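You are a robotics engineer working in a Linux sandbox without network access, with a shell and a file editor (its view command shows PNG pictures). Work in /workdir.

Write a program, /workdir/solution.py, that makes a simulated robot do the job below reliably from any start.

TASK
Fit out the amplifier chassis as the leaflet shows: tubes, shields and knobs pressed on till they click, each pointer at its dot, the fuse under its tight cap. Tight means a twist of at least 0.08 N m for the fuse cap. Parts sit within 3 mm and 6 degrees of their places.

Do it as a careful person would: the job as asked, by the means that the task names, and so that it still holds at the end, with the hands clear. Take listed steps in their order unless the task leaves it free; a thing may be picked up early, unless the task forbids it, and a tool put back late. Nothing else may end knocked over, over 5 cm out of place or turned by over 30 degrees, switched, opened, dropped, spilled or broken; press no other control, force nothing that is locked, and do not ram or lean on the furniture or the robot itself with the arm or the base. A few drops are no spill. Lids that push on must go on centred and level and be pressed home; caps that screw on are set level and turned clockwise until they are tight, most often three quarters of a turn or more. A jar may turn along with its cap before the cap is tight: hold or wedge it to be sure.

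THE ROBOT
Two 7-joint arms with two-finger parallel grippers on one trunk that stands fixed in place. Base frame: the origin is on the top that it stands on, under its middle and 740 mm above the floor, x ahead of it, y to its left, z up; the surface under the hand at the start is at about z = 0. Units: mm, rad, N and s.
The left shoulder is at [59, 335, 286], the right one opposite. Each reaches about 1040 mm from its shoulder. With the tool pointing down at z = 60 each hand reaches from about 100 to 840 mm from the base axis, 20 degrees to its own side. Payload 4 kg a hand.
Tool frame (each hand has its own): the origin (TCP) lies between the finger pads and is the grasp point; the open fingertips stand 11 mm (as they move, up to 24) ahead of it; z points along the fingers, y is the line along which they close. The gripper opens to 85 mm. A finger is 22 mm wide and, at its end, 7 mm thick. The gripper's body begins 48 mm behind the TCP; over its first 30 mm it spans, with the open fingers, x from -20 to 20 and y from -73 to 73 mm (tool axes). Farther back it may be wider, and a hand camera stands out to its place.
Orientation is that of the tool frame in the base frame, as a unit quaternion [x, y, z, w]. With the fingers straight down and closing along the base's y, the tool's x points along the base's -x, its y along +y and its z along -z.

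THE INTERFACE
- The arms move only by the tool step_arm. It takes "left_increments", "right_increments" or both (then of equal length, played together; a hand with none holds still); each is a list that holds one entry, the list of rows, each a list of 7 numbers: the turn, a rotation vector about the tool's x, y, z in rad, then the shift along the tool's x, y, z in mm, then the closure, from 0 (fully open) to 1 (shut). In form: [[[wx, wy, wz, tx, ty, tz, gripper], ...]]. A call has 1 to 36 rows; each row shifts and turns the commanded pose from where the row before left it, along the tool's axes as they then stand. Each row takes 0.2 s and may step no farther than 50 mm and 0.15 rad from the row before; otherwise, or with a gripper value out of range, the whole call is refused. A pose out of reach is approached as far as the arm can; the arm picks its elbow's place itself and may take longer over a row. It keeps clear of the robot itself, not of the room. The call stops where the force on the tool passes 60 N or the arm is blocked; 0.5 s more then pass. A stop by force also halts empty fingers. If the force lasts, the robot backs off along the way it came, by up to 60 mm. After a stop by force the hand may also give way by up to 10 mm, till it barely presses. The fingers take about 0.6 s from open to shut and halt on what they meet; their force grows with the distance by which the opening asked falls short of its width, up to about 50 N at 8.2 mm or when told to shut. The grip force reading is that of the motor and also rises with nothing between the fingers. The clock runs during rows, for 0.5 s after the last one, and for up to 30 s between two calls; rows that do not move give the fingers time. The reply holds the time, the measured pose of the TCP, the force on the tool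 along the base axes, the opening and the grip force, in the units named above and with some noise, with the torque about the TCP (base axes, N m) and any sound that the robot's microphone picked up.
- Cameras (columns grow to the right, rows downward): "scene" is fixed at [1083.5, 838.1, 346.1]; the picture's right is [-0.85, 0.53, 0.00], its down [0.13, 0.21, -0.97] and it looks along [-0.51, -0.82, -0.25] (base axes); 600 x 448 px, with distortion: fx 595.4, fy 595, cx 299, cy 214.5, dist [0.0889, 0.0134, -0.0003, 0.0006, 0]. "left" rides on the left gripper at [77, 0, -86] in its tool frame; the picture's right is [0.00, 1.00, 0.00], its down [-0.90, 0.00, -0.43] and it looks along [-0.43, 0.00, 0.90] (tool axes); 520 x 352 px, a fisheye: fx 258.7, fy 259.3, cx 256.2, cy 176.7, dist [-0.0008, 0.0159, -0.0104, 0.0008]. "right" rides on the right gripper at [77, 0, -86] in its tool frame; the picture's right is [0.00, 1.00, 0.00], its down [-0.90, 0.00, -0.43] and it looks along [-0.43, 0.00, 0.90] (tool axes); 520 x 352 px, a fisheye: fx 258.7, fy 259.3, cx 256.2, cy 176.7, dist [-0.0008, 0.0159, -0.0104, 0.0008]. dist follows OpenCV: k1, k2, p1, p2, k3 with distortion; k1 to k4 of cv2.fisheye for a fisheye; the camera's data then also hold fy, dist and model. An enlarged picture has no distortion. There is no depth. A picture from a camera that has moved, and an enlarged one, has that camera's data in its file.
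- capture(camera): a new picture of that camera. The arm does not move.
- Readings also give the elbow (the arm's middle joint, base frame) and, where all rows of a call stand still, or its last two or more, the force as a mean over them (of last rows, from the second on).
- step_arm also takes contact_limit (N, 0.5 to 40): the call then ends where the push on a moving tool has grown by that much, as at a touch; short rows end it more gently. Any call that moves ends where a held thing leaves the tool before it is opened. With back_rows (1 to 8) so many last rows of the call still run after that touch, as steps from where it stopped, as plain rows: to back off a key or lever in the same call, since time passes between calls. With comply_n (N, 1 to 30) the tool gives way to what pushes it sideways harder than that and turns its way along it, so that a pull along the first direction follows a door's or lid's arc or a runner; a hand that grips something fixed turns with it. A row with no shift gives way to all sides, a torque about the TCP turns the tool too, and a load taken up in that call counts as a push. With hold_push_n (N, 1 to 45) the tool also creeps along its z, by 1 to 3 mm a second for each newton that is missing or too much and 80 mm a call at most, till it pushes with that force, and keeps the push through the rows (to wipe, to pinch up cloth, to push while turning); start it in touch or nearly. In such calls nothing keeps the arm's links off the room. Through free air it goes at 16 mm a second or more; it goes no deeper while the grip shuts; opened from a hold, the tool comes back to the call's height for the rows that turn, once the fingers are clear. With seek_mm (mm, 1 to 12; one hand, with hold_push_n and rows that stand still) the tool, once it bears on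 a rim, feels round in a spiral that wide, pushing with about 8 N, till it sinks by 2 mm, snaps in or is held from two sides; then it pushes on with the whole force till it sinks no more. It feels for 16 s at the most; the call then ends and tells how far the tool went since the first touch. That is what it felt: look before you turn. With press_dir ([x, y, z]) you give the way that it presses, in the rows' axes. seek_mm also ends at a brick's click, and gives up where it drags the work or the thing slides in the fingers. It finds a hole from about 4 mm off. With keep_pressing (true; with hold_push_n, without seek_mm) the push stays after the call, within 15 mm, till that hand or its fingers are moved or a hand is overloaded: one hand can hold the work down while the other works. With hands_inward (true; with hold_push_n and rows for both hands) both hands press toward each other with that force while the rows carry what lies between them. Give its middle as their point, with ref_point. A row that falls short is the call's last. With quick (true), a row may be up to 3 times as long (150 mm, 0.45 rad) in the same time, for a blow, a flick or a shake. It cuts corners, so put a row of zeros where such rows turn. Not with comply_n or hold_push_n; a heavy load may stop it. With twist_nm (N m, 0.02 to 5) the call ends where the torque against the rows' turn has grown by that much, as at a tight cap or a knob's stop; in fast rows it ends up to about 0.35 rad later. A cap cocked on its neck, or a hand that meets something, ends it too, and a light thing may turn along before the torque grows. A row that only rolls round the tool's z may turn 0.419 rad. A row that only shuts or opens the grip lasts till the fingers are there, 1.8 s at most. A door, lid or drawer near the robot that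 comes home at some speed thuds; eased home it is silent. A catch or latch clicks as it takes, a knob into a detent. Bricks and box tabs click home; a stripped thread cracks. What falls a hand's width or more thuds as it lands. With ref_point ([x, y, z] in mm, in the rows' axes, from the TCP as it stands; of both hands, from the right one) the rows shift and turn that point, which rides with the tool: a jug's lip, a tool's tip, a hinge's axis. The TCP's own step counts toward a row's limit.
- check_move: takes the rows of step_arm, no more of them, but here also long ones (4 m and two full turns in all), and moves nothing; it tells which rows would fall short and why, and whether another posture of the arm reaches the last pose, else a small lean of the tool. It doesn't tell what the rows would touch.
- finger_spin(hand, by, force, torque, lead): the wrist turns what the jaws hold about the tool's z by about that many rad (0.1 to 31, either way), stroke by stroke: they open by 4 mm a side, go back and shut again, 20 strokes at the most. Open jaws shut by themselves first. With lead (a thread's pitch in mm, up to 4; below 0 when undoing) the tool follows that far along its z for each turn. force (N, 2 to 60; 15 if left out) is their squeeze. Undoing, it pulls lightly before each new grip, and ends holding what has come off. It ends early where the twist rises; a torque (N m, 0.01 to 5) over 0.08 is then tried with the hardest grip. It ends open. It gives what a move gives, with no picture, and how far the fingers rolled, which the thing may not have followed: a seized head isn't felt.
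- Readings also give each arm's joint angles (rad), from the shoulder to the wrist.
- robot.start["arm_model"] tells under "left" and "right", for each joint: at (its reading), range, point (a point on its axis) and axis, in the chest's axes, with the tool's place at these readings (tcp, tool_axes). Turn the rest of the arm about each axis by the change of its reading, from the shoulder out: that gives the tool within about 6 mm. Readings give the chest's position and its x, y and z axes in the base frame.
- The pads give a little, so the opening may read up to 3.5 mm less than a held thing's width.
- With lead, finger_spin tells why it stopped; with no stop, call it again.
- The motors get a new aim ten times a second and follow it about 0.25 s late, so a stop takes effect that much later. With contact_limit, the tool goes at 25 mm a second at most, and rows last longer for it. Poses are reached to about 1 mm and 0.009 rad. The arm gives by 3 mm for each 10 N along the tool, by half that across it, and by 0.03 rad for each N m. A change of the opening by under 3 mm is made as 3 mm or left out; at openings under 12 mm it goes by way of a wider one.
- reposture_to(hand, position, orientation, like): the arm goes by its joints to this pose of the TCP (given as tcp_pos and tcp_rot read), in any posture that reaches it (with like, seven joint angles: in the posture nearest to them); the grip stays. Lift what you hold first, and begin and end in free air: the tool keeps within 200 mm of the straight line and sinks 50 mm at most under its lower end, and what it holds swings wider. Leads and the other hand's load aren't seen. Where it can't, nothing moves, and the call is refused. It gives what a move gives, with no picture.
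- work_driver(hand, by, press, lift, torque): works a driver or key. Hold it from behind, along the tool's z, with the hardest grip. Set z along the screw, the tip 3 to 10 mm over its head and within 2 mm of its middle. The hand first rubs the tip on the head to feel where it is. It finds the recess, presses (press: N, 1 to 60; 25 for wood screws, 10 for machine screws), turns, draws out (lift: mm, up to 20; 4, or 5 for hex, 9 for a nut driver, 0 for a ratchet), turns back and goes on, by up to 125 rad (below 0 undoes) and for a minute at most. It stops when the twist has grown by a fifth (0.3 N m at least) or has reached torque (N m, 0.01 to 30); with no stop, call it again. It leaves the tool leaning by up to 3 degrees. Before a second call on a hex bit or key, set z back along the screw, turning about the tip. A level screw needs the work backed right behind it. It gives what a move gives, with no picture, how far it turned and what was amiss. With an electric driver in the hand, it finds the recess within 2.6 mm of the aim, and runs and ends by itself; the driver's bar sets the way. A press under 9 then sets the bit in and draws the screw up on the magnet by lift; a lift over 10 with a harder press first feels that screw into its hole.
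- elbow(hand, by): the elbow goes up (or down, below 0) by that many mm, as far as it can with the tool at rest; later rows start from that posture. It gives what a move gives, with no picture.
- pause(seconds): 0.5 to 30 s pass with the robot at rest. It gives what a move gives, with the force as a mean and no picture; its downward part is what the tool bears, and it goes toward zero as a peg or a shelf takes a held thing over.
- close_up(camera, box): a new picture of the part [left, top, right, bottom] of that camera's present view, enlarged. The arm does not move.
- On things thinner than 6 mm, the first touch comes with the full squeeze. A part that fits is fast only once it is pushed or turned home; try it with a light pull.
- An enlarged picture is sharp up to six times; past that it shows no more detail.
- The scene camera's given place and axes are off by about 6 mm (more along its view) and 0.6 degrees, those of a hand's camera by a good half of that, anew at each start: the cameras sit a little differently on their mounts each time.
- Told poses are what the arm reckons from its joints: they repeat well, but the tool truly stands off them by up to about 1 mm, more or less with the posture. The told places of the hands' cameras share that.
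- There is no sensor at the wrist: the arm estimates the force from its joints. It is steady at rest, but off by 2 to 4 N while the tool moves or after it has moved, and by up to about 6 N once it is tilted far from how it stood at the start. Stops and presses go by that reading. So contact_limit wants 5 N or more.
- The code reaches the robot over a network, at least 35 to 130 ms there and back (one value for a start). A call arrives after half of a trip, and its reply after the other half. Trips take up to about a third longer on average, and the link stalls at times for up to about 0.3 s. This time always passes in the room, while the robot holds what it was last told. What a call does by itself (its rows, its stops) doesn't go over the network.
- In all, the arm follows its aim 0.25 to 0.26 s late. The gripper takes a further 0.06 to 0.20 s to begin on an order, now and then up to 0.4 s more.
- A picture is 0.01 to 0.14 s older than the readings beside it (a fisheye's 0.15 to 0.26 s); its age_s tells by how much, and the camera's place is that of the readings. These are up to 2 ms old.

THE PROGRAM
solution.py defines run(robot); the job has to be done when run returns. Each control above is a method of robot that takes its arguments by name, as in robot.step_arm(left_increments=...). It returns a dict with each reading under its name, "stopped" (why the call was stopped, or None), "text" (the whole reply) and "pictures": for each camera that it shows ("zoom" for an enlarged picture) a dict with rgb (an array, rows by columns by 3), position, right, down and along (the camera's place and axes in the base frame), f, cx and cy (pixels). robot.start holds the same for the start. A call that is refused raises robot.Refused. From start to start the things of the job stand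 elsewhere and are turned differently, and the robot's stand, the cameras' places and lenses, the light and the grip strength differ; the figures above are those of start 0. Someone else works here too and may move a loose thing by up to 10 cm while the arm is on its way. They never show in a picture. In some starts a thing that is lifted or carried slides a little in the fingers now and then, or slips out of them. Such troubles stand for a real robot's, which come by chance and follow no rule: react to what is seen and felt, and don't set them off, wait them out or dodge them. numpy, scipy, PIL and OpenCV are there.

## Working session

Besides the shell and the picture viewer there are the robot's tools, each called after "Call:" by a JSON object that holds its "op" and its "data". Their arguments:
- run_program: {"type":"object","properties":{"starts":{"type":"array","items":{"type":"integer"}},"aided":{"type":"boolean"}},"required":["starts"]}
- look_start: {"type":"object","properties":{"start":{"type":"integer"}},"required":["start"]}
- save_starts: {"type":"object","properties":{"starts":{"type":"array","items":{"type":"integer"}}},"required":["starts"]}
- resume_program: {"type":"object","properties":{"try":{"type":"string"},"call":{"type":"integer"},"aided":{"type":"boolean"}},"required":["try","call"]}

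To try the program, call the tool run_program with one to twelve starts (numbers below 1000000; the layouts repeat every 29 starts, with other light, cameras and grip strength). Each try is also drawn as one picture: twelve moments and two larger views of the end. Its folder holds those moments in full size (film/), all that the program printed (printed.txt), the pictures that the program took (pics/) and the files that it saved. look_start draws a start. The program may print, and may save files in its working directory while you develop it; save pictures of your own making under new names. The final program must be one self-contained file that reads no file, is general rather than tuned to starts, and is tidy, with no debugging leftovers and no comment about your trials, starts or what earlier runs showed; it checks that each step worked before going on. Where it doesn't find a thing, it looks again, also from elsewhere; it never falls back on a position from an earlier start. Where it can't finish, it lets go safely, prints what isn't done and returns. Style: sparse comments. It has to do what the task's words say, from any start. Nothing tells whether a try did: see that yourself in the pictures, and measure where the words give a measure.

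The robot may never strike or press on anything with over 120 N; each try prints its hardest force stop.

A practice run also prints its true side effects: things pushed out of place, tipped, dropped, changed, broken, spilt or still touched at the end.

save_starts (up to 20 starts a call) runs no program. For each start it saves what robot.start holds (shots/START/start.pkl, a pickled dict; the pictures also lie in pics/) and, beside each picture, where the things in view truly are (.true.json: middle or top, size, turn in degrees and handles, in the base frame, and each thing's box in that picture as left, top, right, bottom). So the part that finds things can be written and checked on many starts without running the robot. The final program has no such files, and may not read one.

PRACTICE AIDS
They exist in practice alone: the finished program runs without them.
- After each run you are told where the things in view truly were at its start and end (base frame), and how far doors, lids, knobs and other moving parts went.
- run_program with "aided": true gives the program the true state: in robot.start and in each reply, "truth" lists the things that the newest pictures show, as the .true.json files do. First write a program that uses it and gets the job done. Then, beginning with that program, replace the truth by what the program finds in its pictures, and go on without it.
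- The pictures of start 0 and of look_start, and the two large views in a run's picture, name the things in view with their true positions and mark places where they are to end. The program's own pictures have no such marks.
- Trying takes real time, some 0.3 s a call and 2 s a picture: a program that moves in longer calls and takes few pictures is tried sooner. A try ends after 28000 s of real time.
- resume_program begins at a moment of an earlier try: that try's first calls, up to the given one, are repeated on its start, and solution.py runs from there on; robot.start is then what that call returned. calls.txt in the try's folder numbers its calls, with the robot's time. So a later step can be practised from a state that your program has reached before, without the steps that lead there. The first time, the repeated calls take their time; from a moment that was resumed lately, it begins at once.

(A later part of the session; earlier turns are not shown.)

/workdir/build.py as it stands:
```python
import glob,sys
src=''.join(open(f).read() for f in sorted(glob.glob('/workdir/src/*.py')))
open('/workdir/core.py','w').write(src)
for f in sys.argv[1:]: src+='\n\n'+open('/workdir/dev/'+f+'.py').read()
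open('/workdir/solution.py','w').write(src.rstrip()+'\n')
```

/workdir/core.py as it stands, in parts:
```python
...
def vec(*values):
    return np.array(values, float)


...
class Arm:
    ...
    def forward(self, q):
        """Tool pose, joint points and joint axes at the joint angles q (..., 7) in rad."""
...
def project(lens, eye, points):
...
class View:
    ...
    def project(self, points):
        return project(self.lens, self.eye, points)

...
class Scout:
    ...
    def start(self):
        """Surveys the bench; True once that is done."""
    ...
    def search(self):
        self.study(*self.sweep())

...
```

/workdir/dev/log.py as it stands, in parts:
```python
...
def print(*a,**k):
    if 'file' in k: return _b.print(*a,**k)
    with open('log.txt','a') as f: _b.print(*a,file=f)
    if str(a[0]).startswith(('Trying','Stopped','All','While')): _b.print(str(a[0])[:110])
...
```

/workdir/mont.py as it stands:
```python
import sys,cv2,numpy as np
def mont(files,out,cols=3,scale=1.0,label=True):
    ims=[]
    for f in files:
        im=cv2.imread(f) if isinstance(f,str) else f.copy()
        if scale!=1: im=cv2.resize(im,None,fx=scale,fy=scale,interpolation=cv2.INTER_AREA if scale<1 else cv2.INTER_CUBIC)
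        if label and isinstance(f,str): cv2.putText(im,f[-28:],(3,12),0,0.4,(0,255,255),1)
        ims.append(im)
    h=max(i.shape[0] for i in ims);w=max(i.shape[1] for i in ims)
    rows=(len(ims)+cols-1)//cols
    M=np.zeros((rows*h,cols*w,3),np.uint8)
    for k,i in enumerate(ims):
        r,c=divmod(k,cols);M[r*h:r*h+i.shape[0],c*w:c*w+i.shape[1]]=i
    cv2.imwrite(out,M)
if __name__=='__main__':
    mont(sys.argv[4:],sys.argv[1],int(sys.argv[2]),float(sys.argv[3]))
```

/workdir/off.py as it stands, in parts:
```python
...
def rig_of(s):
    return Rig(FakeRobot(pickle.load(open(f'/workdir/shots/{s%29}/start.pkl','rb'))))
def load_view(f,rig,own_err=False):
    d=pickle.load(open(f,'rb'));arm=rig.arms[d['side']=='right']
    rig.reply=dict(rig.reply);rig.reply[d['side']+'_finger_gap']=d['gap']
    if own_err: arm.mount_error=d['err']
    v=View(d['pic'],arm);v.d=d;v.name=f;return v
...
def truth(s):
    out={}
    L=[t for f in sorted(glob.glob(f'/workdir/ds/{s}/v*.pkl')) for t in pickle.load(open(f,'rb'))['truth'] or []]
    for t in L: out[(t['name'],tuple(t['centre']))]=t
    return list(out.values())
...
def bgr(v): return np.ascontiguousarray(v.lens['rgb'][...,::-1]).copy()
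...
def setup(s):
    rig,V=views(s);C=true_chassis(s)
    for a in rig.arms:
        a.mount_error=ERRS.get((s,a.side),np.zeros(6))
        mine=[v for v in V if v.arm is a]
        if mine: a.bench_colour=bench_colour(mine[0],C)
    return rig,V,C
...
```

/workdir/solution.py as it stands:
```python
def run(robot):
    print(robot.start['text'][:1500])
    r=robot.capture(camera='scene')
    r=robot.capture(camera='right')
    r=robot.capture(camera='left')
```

Call:
{"op": "resume_program", "data": {"try": "033_start33", "call": 184, "aided": true}}

```text
start 33: the program ran to its end; ended at 340 s after 3 calls; force stops 0; side effects: sp red was pushed out of place; pickup leaflet was pushed out of place; picture: runs/036_start33/film.png
truly, at the start (base frame, mm): amplifier chassis middle [700.0, 70.0, 58.0], turned 90.0 degrees; cartridge fuse middle [772.0, -206.0, 22.0], turned 90.0 degrees; rectifier tube middle [665.0, -235.0, 48.0], turned 90.0 degrees; power tube middle [669.0, -369.0, 16.0], turned -13.0 degrees; power tube middle [608.0, -169.0, 16.0], turned 18.0 degrees; preamp tube middle [730.0, -293.0, 41.0], turned 90.0 degrees; preamp tube middle [730.0, -235.0, 41.0], turned 90.0 degrees; preamp tube middle [703.0, -138.0, 11.0], turned 93.0 degrees; tube shield middle [749.0, 295.0, 15.0], turned -62.0 degrees; tube shield middle [572.0, 348.0, 32.0], turned 98.0 degrees; tube shield middle [530.0, 451.0, 32.0], turned 55.0 degrees; fuse cap middle [819.0, 324.0, 12.0], turned 71.0 degrees; red pointer knob middle [695.0, 379.0, 9.0], turned 114.0 degrees; black pointer knob middle [830.0, 274.0, 9.0], turned 82.0 degrees; black pointer knob middle [753.0, 370.0, 9.0], turned -163.0 degrees; cream pointer knob middle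 [647.0, 295.0, 9.0], turned -117.0 degrees
truly, at the end (base frame, mm): amplifier chassis middle [700.0, 70.0, 58.0], turned 90.0 degrees; cartridge fuse middle [772.0, -206.0, 22.0], turned 90.0 degrees; rectifier tube middle [644.0, 10.0, 95.0], turned 140.0 degrees; power tube middle [439.0, 296.0, 16.0], turned 104.0 degrees; power tube middle [608.0, -169.0, 16.0], turned 18.0 degrees; preamp tube middle [730.0, -293.0, 41.0], turned 90.0 degrees; preamp tube middle [730.0, -235.0, 41.0], turned 90.0 degrees; preamp tube middle [703.0, -138.0, 11.0], turned 93.0 degrees; tube shield middle [749.0, 295.0, 15.0], turned -62.0 degrees; tube shield middle [572.0, 348.0, 32.0], turned 98.0 degrees; tube shield middle [530.0, 451.0, 32.0], turned 55.0 degrees; fuse cap middle [819.0, 324.0, 12.0], turned 71.0 degrees; red pointer knob middle [695.0, 379.0, 9.0], turned 114.0 degrees; black pointer knob middle [830.0, 274.0, 9.0], turned 82.0 degrees; black pointer knob middle [753.0, 370.0, 9.0], turned -163.0 degrees; cream pointer knob middle [647.0, 295.0, 9.0], turned -117.0 degrees
time: 340.1
left_tcp_pos: [330.0, 520.1, 420.1]
left_tcp_rot: [0.962, 0.258, 0.085, -0.021]
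left_contact_force: [0.7, -0.7, -1.6]
left_moment: [0.26, 0.21, 0.11]
left_finger_gap: 85.1
left_grasp_force: 0.0
left_joint angles: [-0.522, -0.091, 0.103, 1.599, -0.01, 1.461, 0.101]
left_elbow: [25.1, 316.0, 704.9]
right_tcp_pos: [329.5, -520.1, 420.2]
right_tcp_rot: [0.962, -0.259, 0.084, 0.022]
right_contact_force: [1.5, 1.2, 2.4]
right_moment: [-0.03, 0.17, -0.17]
right_finger_gap: 41.2
right_grasp_force: 0.0
right_joint angles: [-0.583, -0.089, 0.047, 1.597, -0.014, 1.463, 0.106]
right_elbow: [26.1, -314.1, 705.2]
chest position: [-0.0, -0.1, 285.8]
chest axes: [[1.0, 0.0, 0.0], [0.0, 1.0, 0.0], [0.0, 0.0, 1.0]]
```

```bash
cd /workdir; ls runs/035_start33/pics runs/036_start33/pics runs/036_start33/film; cat runs/036_start33/calls.txt | tail -8; python3 - <<'E'
from mont import mont
import glob,cv2
L=[cv2.imread(f) for d in ('035','036') for f in sorted(glob.glob(f'runs/{d}_start33/pics/*.png'))[-3:]]
mont(L,'v/m.png',3,1)
E
```

```text
runs/035_start33/pics:
215_scene.json
215_scene.png
216_right.json
216_right.png
217_left.json
217_left.png

runs/036_start33/film:
00_329s.png
01_329s.png
02_329s.png
03_340s.png
04_340s.png
05_340s.png
06_340s.png
07_340s.png
08_340s.png
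09_340s.png
10_340s.png
11_340s.png

runs/036_start33/pics:
218_scene.json
218_scene.png
219_right.json
219_right.png
220_left.json
220_left.png
180 325.9 s reposture_to
181 329.3 s reposture_to
182 331.5 s reposture_to
183 336.5 s reposture_to
184 340.1 s reposture_to
185 340.2 s capture
186 340.3 s capture
187 340.4 s capture
```

View /workdir/v/m.png

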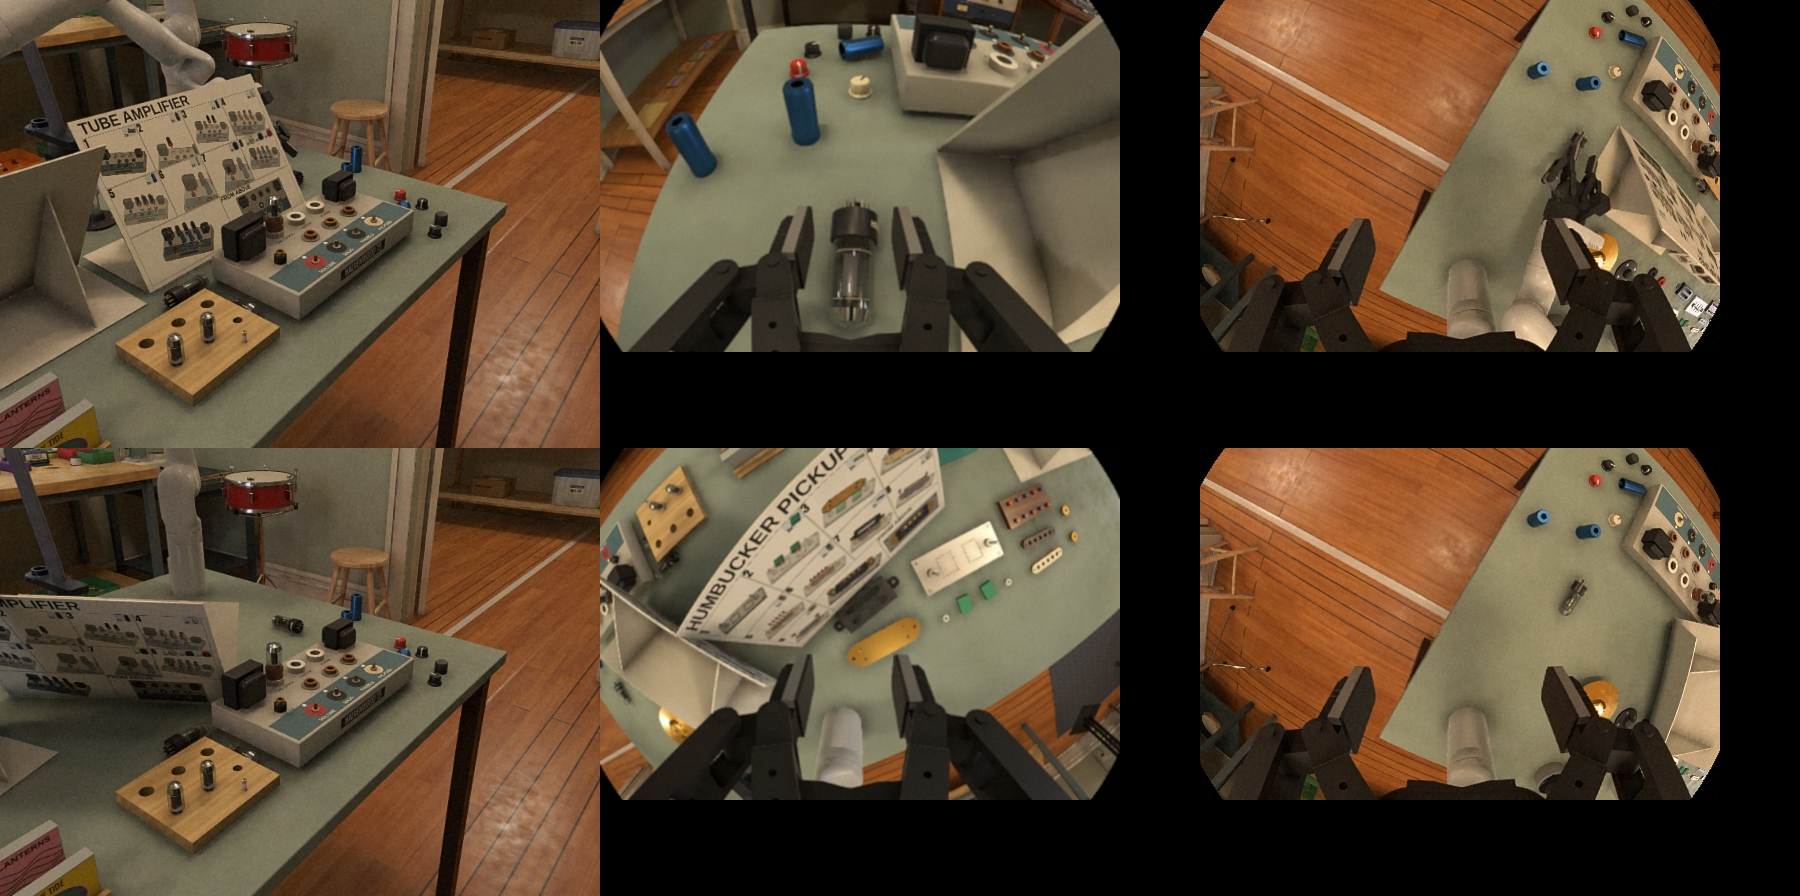

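```bash
cd /workdir; export OMP_NUM_THREADS=1 OPENBLAS_NUM_THREADS=1; python3 build.py; python3 - <<'E'
from off import *
rig=rig_of(25);L,R=rig.arms
for a,q in((R,[1.54,.87,.01,.68,.77,1.44,-1.4]),(R,[1.431,1.21,.031,1.107,1.276,1.103,-2.206]),(L,[-0.522,-0.091,0.103,1.599,-0.012,1.461,0.101]),(L,[1.56,1.03,-0.01,1.47,-1.12,-0.57,0.59])):
    t,p,_=a.forward(np.array(q));print(t.p,p[3],p[4],p[5],p[6])
print(L.shoulder,R.shoulder)
E
# largest cross-body swing actually used
python3 - <<'E'
import glob,re
for d in sorted(glob.glob('/workdir/runs/0[23][0189]_*')+glob.glob('/workdir/runs/034*')):
    try: L=open(d+'/moves.txt').read().splitlines()
    except: continue
    m={'l':0,'r':0};dq=0
    for l in L:
        q=eval(re.search(r'q (\[.*?\])',l).group(1));m[l.split()[2]]=max(m[l.split()[2]],q[0])
        x=re.search(r"'dq', ([\d.]+)",l)
        if x: dq=max(dq,float(x.group(1)))
    print(d[-11:],m,dq,end=' | ')
E
```

```text
[297.14 342.46 345.3 ] [ 75.4   -8.68 556.87] [ 76.74 199.79 561.19] [ 80.45 305.62 563.19] [197.7  325.58 445.25]
[427.43 294.25  74.25] [120.32  59.14 433.94] [141.04 210.83 292.38] [154.66 287.24 220.31] [302.27 291.01 141.24]
[329.91 519.87 419.56] [ 24.84 315.91 704.73] [197.23 432.54 717.74] [283.06 494.3  724.42] [308.45 508.02 559.42]
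[ 212.01 -432.45   84.13] [ 69.37 -30.63 502.28] [  62.31 -155.4   335.33] [  61.95 -218.97  250.57] [ 143.08 -334.58  160.52]
[ 60.1 330.  285.6] [  60.1 -330.   285.6]
/020_start0 {'l': 0, 'r': 0.6} 0 | /021_start0 {'l': 0, 'r': 0.5} 0 | /028_start0 {'l': 0.7, 'r': 1.0} 1.73 | /028_start1 {'l': 0.7, 'r': 0.9} 0.08 | /028_start2 {'l': 0.6, 'r': 0.6} 0.12 | /028_start3 {'l': 0.5, 'r': 0.9} 0.1 | /028_start4 {'l': 0.5, 'r': 1.3} 0.43 | /028_start5 {'l': 1.3, 'r': 0.9} 1.74 | 029_start10 {'l': 1.6, 'r': 0.7} 0.13 | 029_start11 {'l': 1.2, 'r': 0.9} 1.1 | 029_start12 {'l': 0.6, 'r': 1.5} 0.12 | /029_start3 {'l': 0.5, 'r': 0.9} 0.07 | /029_start4 {'l': 1.4, 'r': 1.3} 0.16 | /029_start6 {'l': 0.8, 'r': 0.8} 0.21 | /029_start7 {'l': 1.3, 'r': 1.6} 0.15 | /029_start8 {'l': 0.7, 'r': 0.9} 0.12 | 030_start13 {'l': 0.7, 'r': 0.8} 2.36 | 030_start14 {'l': 1.2, 'r': 0.7} 0.14 | 030_start15 {'l': 0.7, 'r': 0.8} 0.12 | 030_start16 {'l': 0.8, 'r': 0.9} 0.22 | 030_start17 {'l': 1.4, 'r': 1.4} 0.16 | 030_start18 {'l': 0.7, 'r': 0.9} 0.11 | 030_start19 {'l': 0.8, 'r': 0.8} 0.11 | 030_start20 {'l': 1.4, 'r': 1.3} 0.12 | 031_start21 {'l': 0.7, 'r': 0.8} 0.11 | 031_start22 {'l': 0.9, 'r': 0.9} 0.17 | 031_start23 {'l': 1.7, 'r': 0.3} 0.43 | 031_start24 {'l': 0.7, 'r': 1.0} 0.81 | 031_start25 {'l': 0.5, 'r': 1.1} 0.1 | 031_start26 {'l': 0.6, 'r': 0.9} 0.22 | 031_start27 {'l': 0.8, 'r': 0.9} 0.12 | 031_start28 {'l': 0.7, 'r': 0.9} 0.09 | 034_start23 {'l': 1.2, 'r': 0.3} 0.11 | 034_start24 {'l': 0.7, 'r': 1.0} 0.52 | 034_start25 {'l': 0.7, 'r': 1.3} 0.28 | 034_start33 {'l': 1.5, 'r': 1.5} 0.13 | 
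```

```bash
cd /workdir; grep -H "'dq', \([12]\.\|0\.[5-9]\)" runs/0{28,29,30,31,34}*/moves.txt | cut -c6-260; grep -B2 -A2 "'dq', 2.36" runs/030_start13/moves.txt | cut -c1-200
```

```text
028_start0/moves.txt:767 repo l 1313.9 [619.8, 337.3, 93.6] e [-87.5, 287.9, -50.4] F [0.0, 0.4, -1.2] Mz 0.02 gap 0.0 q [-0.1, 0.7, 0.0, 1.5, -0.2, 0.8, 0.9] ('dq', 1.73) ['stopped (left hand): the held thing left the tool; the commanded pose is now the 
028_start5/moves.txt:432 repo l 745.0 [480.7, 272.3, 276.7] e [-158.9, 199.1, -44.3] F [-0.4, 1.0, 0.1] Mz -0.18 gap 0.0 q [0.2, 0.6, 0.1, 1.3, -0.0, 1.7, 0.0] ('dq', 1.74) ['heard: thud', 'stopped (left hand): the held thing left the tool; the commanded 
029_start11/moves.txt:597 repo l 1134.5 [281.6, -444.8, 31.8] e [118.2, -241.9, -645.4] F [-0.7, -0.3, -2.6] Mz 0.03 gap 0.0 q [1.1, 1.3, -0.0, 0.5, -0.5, 1.1, 1.1] ('dq', 1.1) ['stops so far: 1, the hardest at 60 N', 'stopped (left hand): the held thing 
030_start13/moves.txt:387 repo l 683.2 [527.0, 679.8, 95.1] e [101.1, -108.0, -76.7] F [-1.3, -0.4, 2.8] Mz -0.07 gap 0.0 q [-0.7, 0.7, -0.0, 1.6, -0.2, 0.6, 0.6] ('dq', 2.36) ['stopped (left hand): the held thing left the tool; the commanded pose is now 
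031_start24/moves.txt:632 repo l 1127.8 [731.2, 304.9, 77.6] e [27.2, 20.8, -2.4] F [0.3, 0.0, 1.0] Mz 0.01 gap 0.0 q [-0.0, 1.0, -0.0, 1.1, -0.1, 1.0, 0.7] ('dq', 0.81) ['stopped (left hand): the held thing left the tool; the commanded pose is now the me
034_start24/moves.txt:174 repo r 293.9 [568.6, -263.0, 151.3] e [0.4, -22.8, -23.0] F [1.2, -0.7, 0.4] Mz -0.21 gap 0.0 q [0.3, 0.5, 0.0, 1.7, 0.2, 0.8, -1.0] ('dq', 0.52) ['stopped (right hand): the held thing left the tool; the commanded pose is now the
385 step l 677.6 [551.8, 653.6, 31.8] e [-0.3, -0.1, 0.5] F [-1.2, -2.5, 2.4] Mz 0.01 gap 30.0 q [-0.7, 0.9, -0.0, 1.5, -0.3, 0.7, 1.4]  
386 step l 679.4 [552.1, 653.3, 81.9] e [-0.0, -0.4, 0.6] F [-1.1, -0.4, 1.1] Mz 0.06 gap 30.0 q [-0.7, 0.8, -0.0, 1.4, -0.3, 0.8, 1.3]  
387 repo l 683.2 [527.0, 679.8, 95.1] e [101.1, -108.0, -76.7] F [-1.3, -0.4, 2.8] Mz -0.07 gap 0.0 q [-0.7, 0.7, -0.0, 1.6, -0.2, 0.6, 0.6] ('dq', 2.36) ['stopped (left hand): the held thing left the
388 step l 684.3 [527.0, 679.9, 95.1] e [0.0, 0.1, 0.0] F [-1.1, -0.3, 2.7] Mz -0.08 gap 30.0 q [-0.7, 0.7, -0.0, 1.6, -0.2, 0.6, 0.6]  
389 step l 686.1 [527.7, 679.4, 145.6] e [0.7, -0.4, 0.5] F [0.0, -0.7, -1.2] Mz -0.01 gap 30.0 q [-0.7, 0.6, -0.0, 1.5, -0.2, 0.7, 0.6]  
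```

```bash
cd /workdir; sed -n 590,600p runs/029_start11/moves.txt | cut -c1-330; grep -n "59[0-9]\|58[0-9]" runs/029_start11/log.txt | head; grep -H "stops so far" runs/0{28,29,30,31,32,34}*/moves.txt | awk -F: '!s[$1]++' | cut -c6-300
```

```text
6:  127 rectifier tube left seat [588. 412.  16.] L cost 10 score 0.62
118:  428 preamp tube right shift to [ 622. -594.] [ 300. -455.   11.] L cost 42 score 0.64
142:  452 preamp tube right shift to [ 594. -425.] [ 300. -455.   11.] L cost 47 score 0.65
181:  491 preamp tube right shift to [ 594. -401.] [ 311. -469.   11.] L cost 41 score 0.56
259:  569 preamp tube right shift to [ 594. -401.] [ 306. -457.   11.] L cost 43 score 0.55
270:  call 580 ['stops so far: 1, the hardest at 60 N']
271:  581 preamp tube left shift to [421. 363.] [ 294. -450.   11.] L cost 40 score 0.61
272:  call 582 ['stops so far: 1, the hardest at 60 N']
273:  call 583 ['stops so far: 1, the hardest at 60 N']
274:  call 584 ['stops so far: 1, the hardest at 60 N']
029_start10/moves.txt:221 step l 359.8 [417.0, -189.8, 28.6] e [10.5, 7.9, 11.0] F [-0.5, -2.4, -0.3] Mz -0.01 gap 40.8 q [1.4, 1.1, 0.0, 1.9, -1.1, -1.0, 0.2]  ['the left wrist leant on something, up to 66 N', 'hardest press of base, trunk or arm so far: 66 N', 'stops so far: 1', 'stopped in r
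029_start11/moves.txt:353 step l 671.4 [294.6, -225.6, 34.5] e [-0.4, -2.6, 12.8] F [-2.6, 1.6, 2.4] Mz 0.04 gap 0.0 q [1.2, 1.0, -0.0, 1.2, 0.0, 1.0, 0.4]  ['stops so far: 1, the hardest at 60 N', 'stopped in row 1 (left hand): the force on the tool passed its limit at 60 N (the readings are f
029_start6/moves.txt:831 step l 1405.8 [704.5, 446.5, 84.4] e [3.2, 0.0, 10.4] F [1.2, 1.0, 1.2] Mz 0.0 gap 22.4 q [-0.2, 1.0, 0.0, 0.9, -0.0, 1.2, -0.2]  ['heard: snap', 'stops so far: 1, the hardest at 60 N', 'stopped in row 3 (left hand): the force on the tool passed its limit at 60 N (the r
029_start7/moves.txt:153 step l 274.0 [685.3, 27.1, 124.9] e [4.7, -2.3, 36.6] F [-1.9, 0.7, -0.2] Mz -0.3 gap 28.5 q [0.1, 1.0, -0.0, 1.1, -0.8, 1.1, -1.3]  ['stops so far: 1', 'stopped in row 3 (left hand): the arm was blocked; the commanded pose is now the measured one']
031_start25/moves.txt:615 step r 1280.3 [610.3, 71.1, 134.5] e [6.3, 4.7, 44.0] F [1.3, -0.2, 5.4] Mz 0.17 gap 32.4 q [1.1, 1.2, 0.1, 0.9, 0.9, 1.4, -2.1]  ['stops so far: 1', 'stopped in row 3 (right hand): the arm was blocked; the commanded pose is now the measured one']
032_start19/moves.txt:717 step l 1623.0 [708.0, 277.0, 84.8] e [11.8, -2.6, 35.8] F [0.2, -1.8, 1.7] Mz -0.19 gap 26.3 q [0.0, 0.9, -0.0, 1.2, -0.1, 0.8, 0.5]  ['stops so far: 1, the hardest at 60 N', 'stopped in row 3 (left hand): the force on the tool passed its limit at 60 N (the readings ar
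032_start24/moves.txt:616 step r 1195.6 [675.7, -88.8, 90.9] e [9.3, 5.7, 43.4] F [-2.9, 0.1, 2.7] Mz -0.18 gap 30.0 q [0.5, 0.9, 0.1, 1.2, 0.1, 0.9, -0.9]  ['stops so far: 1', 'stopped in row 3 (right hand): the arm was blocked (hand on something outside); the commanded pose is now the measure
```

```bash
cd /workdir; grep -B5 -A3 "^597 " runs/029_start11/moves.txt | cut -c1-420; echo; grep -B5 -A1 "^221 " runs/029_start10/moves.txt | cut -c1-520; grep -l "leant" runs/*/moves.txt
```

```text
592 step l 1129.1 [289.8, -460.3, 41.4] e [1.9, -4.1, 13.5] F [1.0, -0.4, 11.5] Mz 0.14 gap 30.5 q [1.1, 1.4, 0.0, 0.4, -0.5, 1.1, 1.1]  ['stops so far: 1, the hardest at 60 N']
593 step l 1130.0 [289.6, -460.0, 41.3] e [2.3, -5.5, 15.5] F [0.7, -0.7, 12.7] Mz 0.15 gap 30.5 q [1.1, 1.3, 0.0, 0.5, -0.5, 1.0, 1.1]  ['stops so far: 1, the hardest at 60 N']
594 step l 1131.0 [289.2, -459.8, 41.1] e [2.5, -6.8, 17.4] F [0.6, -1.1, 13.8] Mz 0.2 gap 30.5 q [1.1, 1.3, 0.0, 0.5, -0.5, 1.0, 1.1]  ['stops so far: 1, the hardest at 60 N']
595 step l 1132.0 [289.0, -459.3, 41.3] e [2.5, -7.6, 19.7] F [0.0, -1.9, 16.2] Mz 0.26 gap 30.5 q [1.1, 1.3, -0.0, 0.5, -0.5, 1.0, 1.2]  ['stops so far: 1, the hardest at 60 N']
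596 step l 1133.1 [288.8, -457.3, 42.3] e [2.3, -5.6, 20.7] F [0.1, 2.0, 18.4] Mz 0.17 gap 0.0 q [1.1, 1.3, -0.0, 0.5, -0.5, 1.0, 1.1]  ['stops so far: 1, the hardest at 60 N']
597 repo l 1134.5 [281.6, -444.8, 31.8] e [118.2, -241.9, -645.4] F [-0.7, -0.3, -2.6] Mz 0.03 gap 0.0 q [1.1, 1.3, -0.0, 0.5, -0.5, 1.1, 1.1] ('dq', 1.1) ['stops so far: 1, the hardest at 60 N', 'stopped (left hand): the held thing left the tool; the commanded pose is now the measured one']

215 step l 353.1 [413.0, -193.6, 74.0] e [0.3, 0.1, 0.1] F [-1.5, -1.9, 0.9] Mz 0.06 gap 40.8 q [1.3, 1.0, 0.0, 1.9, -1.1, -0.9, 0.3]  
217 step l 355.7 [414.3, -193.0, 27.9] e [1.6, 0.7, 1.0] F [-0.7, -1.9, 0.9] Mz 0.09 gap 40.8 q [1.3, 1.1, 0.0, 1.9, -1.1, -1.0, 0.2]  ['the left wrist leant on something, up to 12 N']
218 step l 356.7 [415.6, -192.4, 27.6] e [2.9, 1.3, 3.7] F [-1.0, -1.3, 0.0] Mz 0.04 gap 40.8 q [1.3, 1.1, 0.0, 1.9, -1.1, -1.0, 0.2]  ['the left wrist leant on something, up to 27 N']
219 step l 357.7 [416.1, -191.8, 27.8] e [5.4, 2.7, 6.0] F [-1.1, -2.3, 1.4] Mz -0.03 gap 40.8 q [1.3, 1.1, 0.0, 1.9, -1.1, -1.0, 0.2]  ['the left wrist leant on something, up to 30 N']
220 step l 358.7 [416.7, -191.0, 28.4] e [8.1, 4.8, 8.7] F [0.2, -2.5, -0.3] Mz 0.06 gap 40.8 q [1.3, 1.1, 0.0, 1.9, -1.1, -1.0, 0.2]  ['the left wrist leant on something, up to 43 N', 'hardest press of base, trunk or arm so far: 43 N']
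221 step l 359.8 [417.0, -189.8, 28.6] e [10.5, 7.9, 11.0] F [-0.5, -2.4, -0.3] Mz -0.01 gap 40.8 q [1.4, 1.1, 0.0, 1.9, -1.1, -1.0, 0.2]  ['the left wrist leant on something, up to 66 N', 'hardest press of base, trunk or arm so far: 66 N', 'stops so far: 1', 'stopped in row 2 (left hand): the arm was blocked (hand on something outside); the commanded pose is now the measured one']
222 step l 360.8 [417.7, -188.9, 29.1] e [2.8, 3.0, 2.6] F [-0.4, -2.4, -0.4] Mz -0.08 gap 40.8 q [1.4, 1.1, 0.0, 1.9, -1.1, -1.0, 0.2]  ['the left wrist leant on something, up to 26 N', 'hardest press of base, trunk or arm so far: 66 N', 'stops so far: 1']
runs/029_start10/moves.txt
```

```bash
cd /workdir; export OMP_NUM_THREADS=1 OPENBLAS_NUM_THREADS=1; python3 - <<'E'
from off import *
rig=rig_of(10);L,R=rig.arms
t,p,_=L.forward(np.array([1.35,1.1,0,1.9,-1.1,-1.0,0.2]));print(t.p,p[3],p[4],p[5],p[6])
for t in truth(10):
    if 'leaflet' in t['name'] or 'chassis' in t['name']: print(t['name'],t['centre'],t['yaw'])
import glob
V=sorted(glob.glob('ds/10/v*.pkl'))
mont([bgr(load_view(V[i],rig)) for i in (6,7,8)]+[cv2.imread('shots/10/pics/000_scene.png'),cv2.imread('shots/10/pics/000_left.png'),cv2.imread('shots/10/pics/000_right.png')],'v/m.png',3,1)
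E
```

```text
[ 407.9  -166.02   16.5 ] [147.38 -34.68 476.65] [147.52 -64.8  270.3 ] [150.76 -79.48 165.44] [ 289.81 -126.37   84.89]
amplifier chassis [616.0, 24.0, 58.0] 88.0
```

View /workdir/v/m.png

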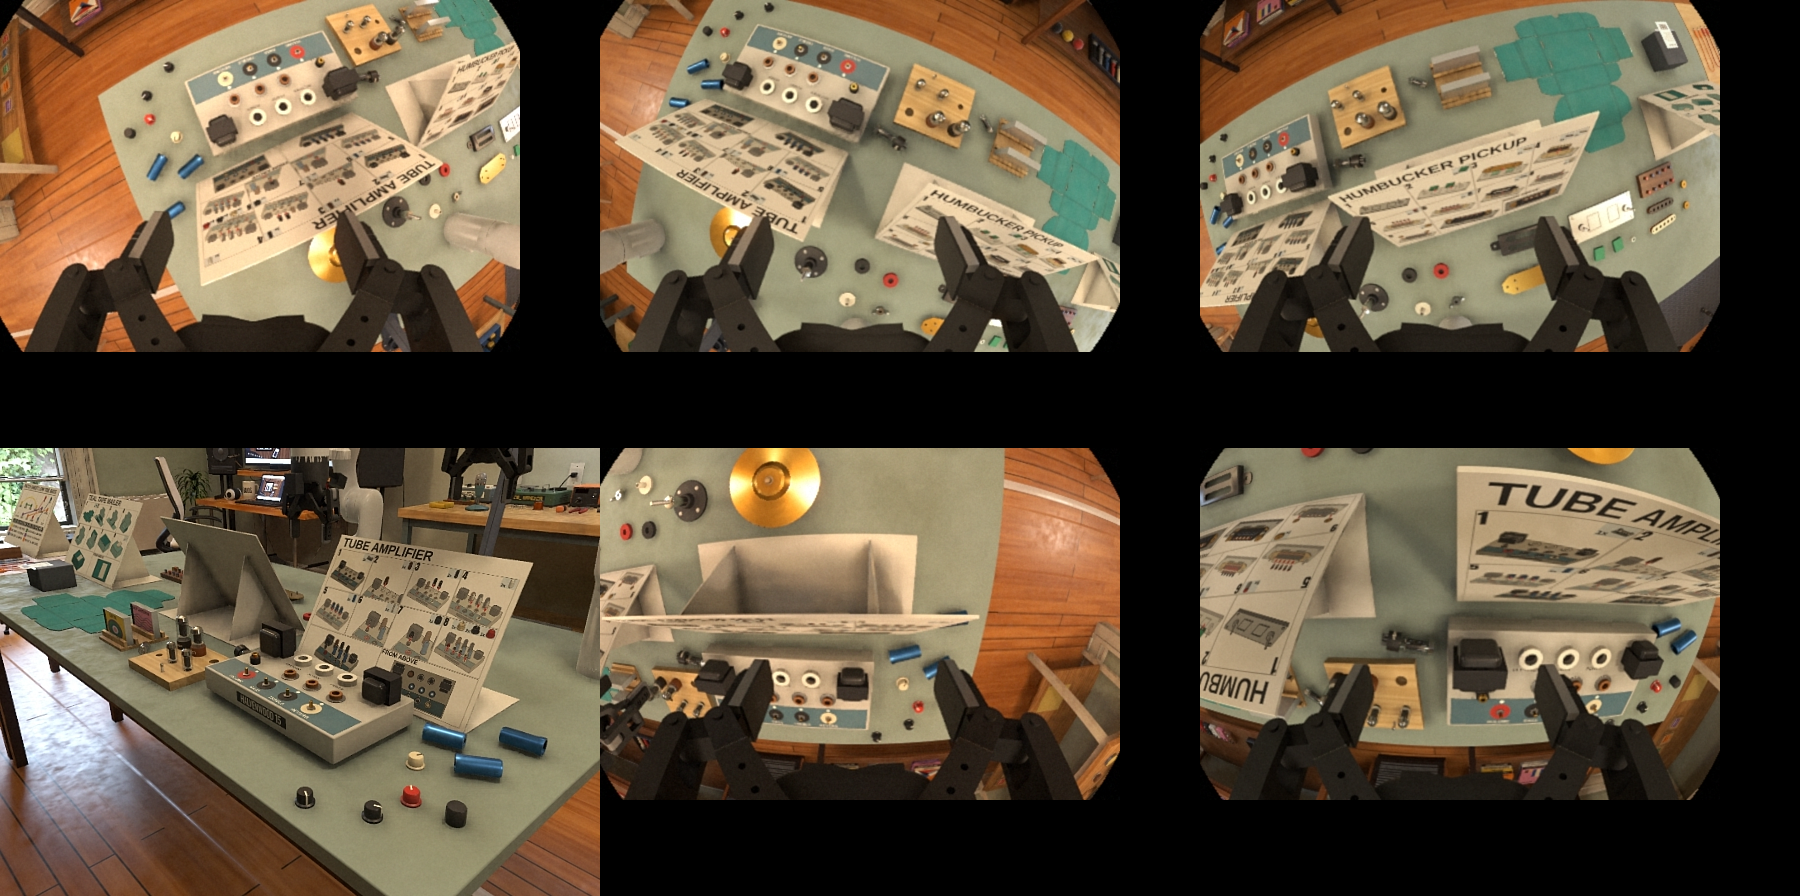

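```bash
cd /workdir; export OMP_NUM_THREADS=1 OPENBLAS_NUM_THREADS=1; python3 - <<'E'
from off import *
rig,V,C=setup(10)
ims=[]
v0=View(rig.robot.start['pictures']['left'],rig.arms[0])
# flange centre from start picture
def ray(v,uv):
    from scipy.optimize import least_squares
    return least_squares(lambda p:v.project(vec(*p,3)[None])[0]-uv,[250,0]).x
xy=ray(v0,vec(90,50));print(xy)
for v in [v0]+V[6:9]:
    im=cv2.resize(bgr(v),None,fx=4,fy=4,interpolation=cv2.INTER_CUBIC)
    for z in range(0,251,50):
        q=v.project(vec(*xy,z)[None])[0];cv2.circle(im,tuple(int(x) for x in (q+.5)*4),2,(0,255,0),-1);cv2.putText(im,str(z),tuple(int(x) for x in (q+.5)*4+[0,25]),0,.4,(0,255,0))
    q=v.project(vec(*xy,80)[None])[0]*4
    ims.append(cv2.getRectSubPix(im,(500,400),tuple(map(float,q))))
mont(ims,'v/m.png',2,1)
E
```

```text
[ 205.56 -149.4 ]
```

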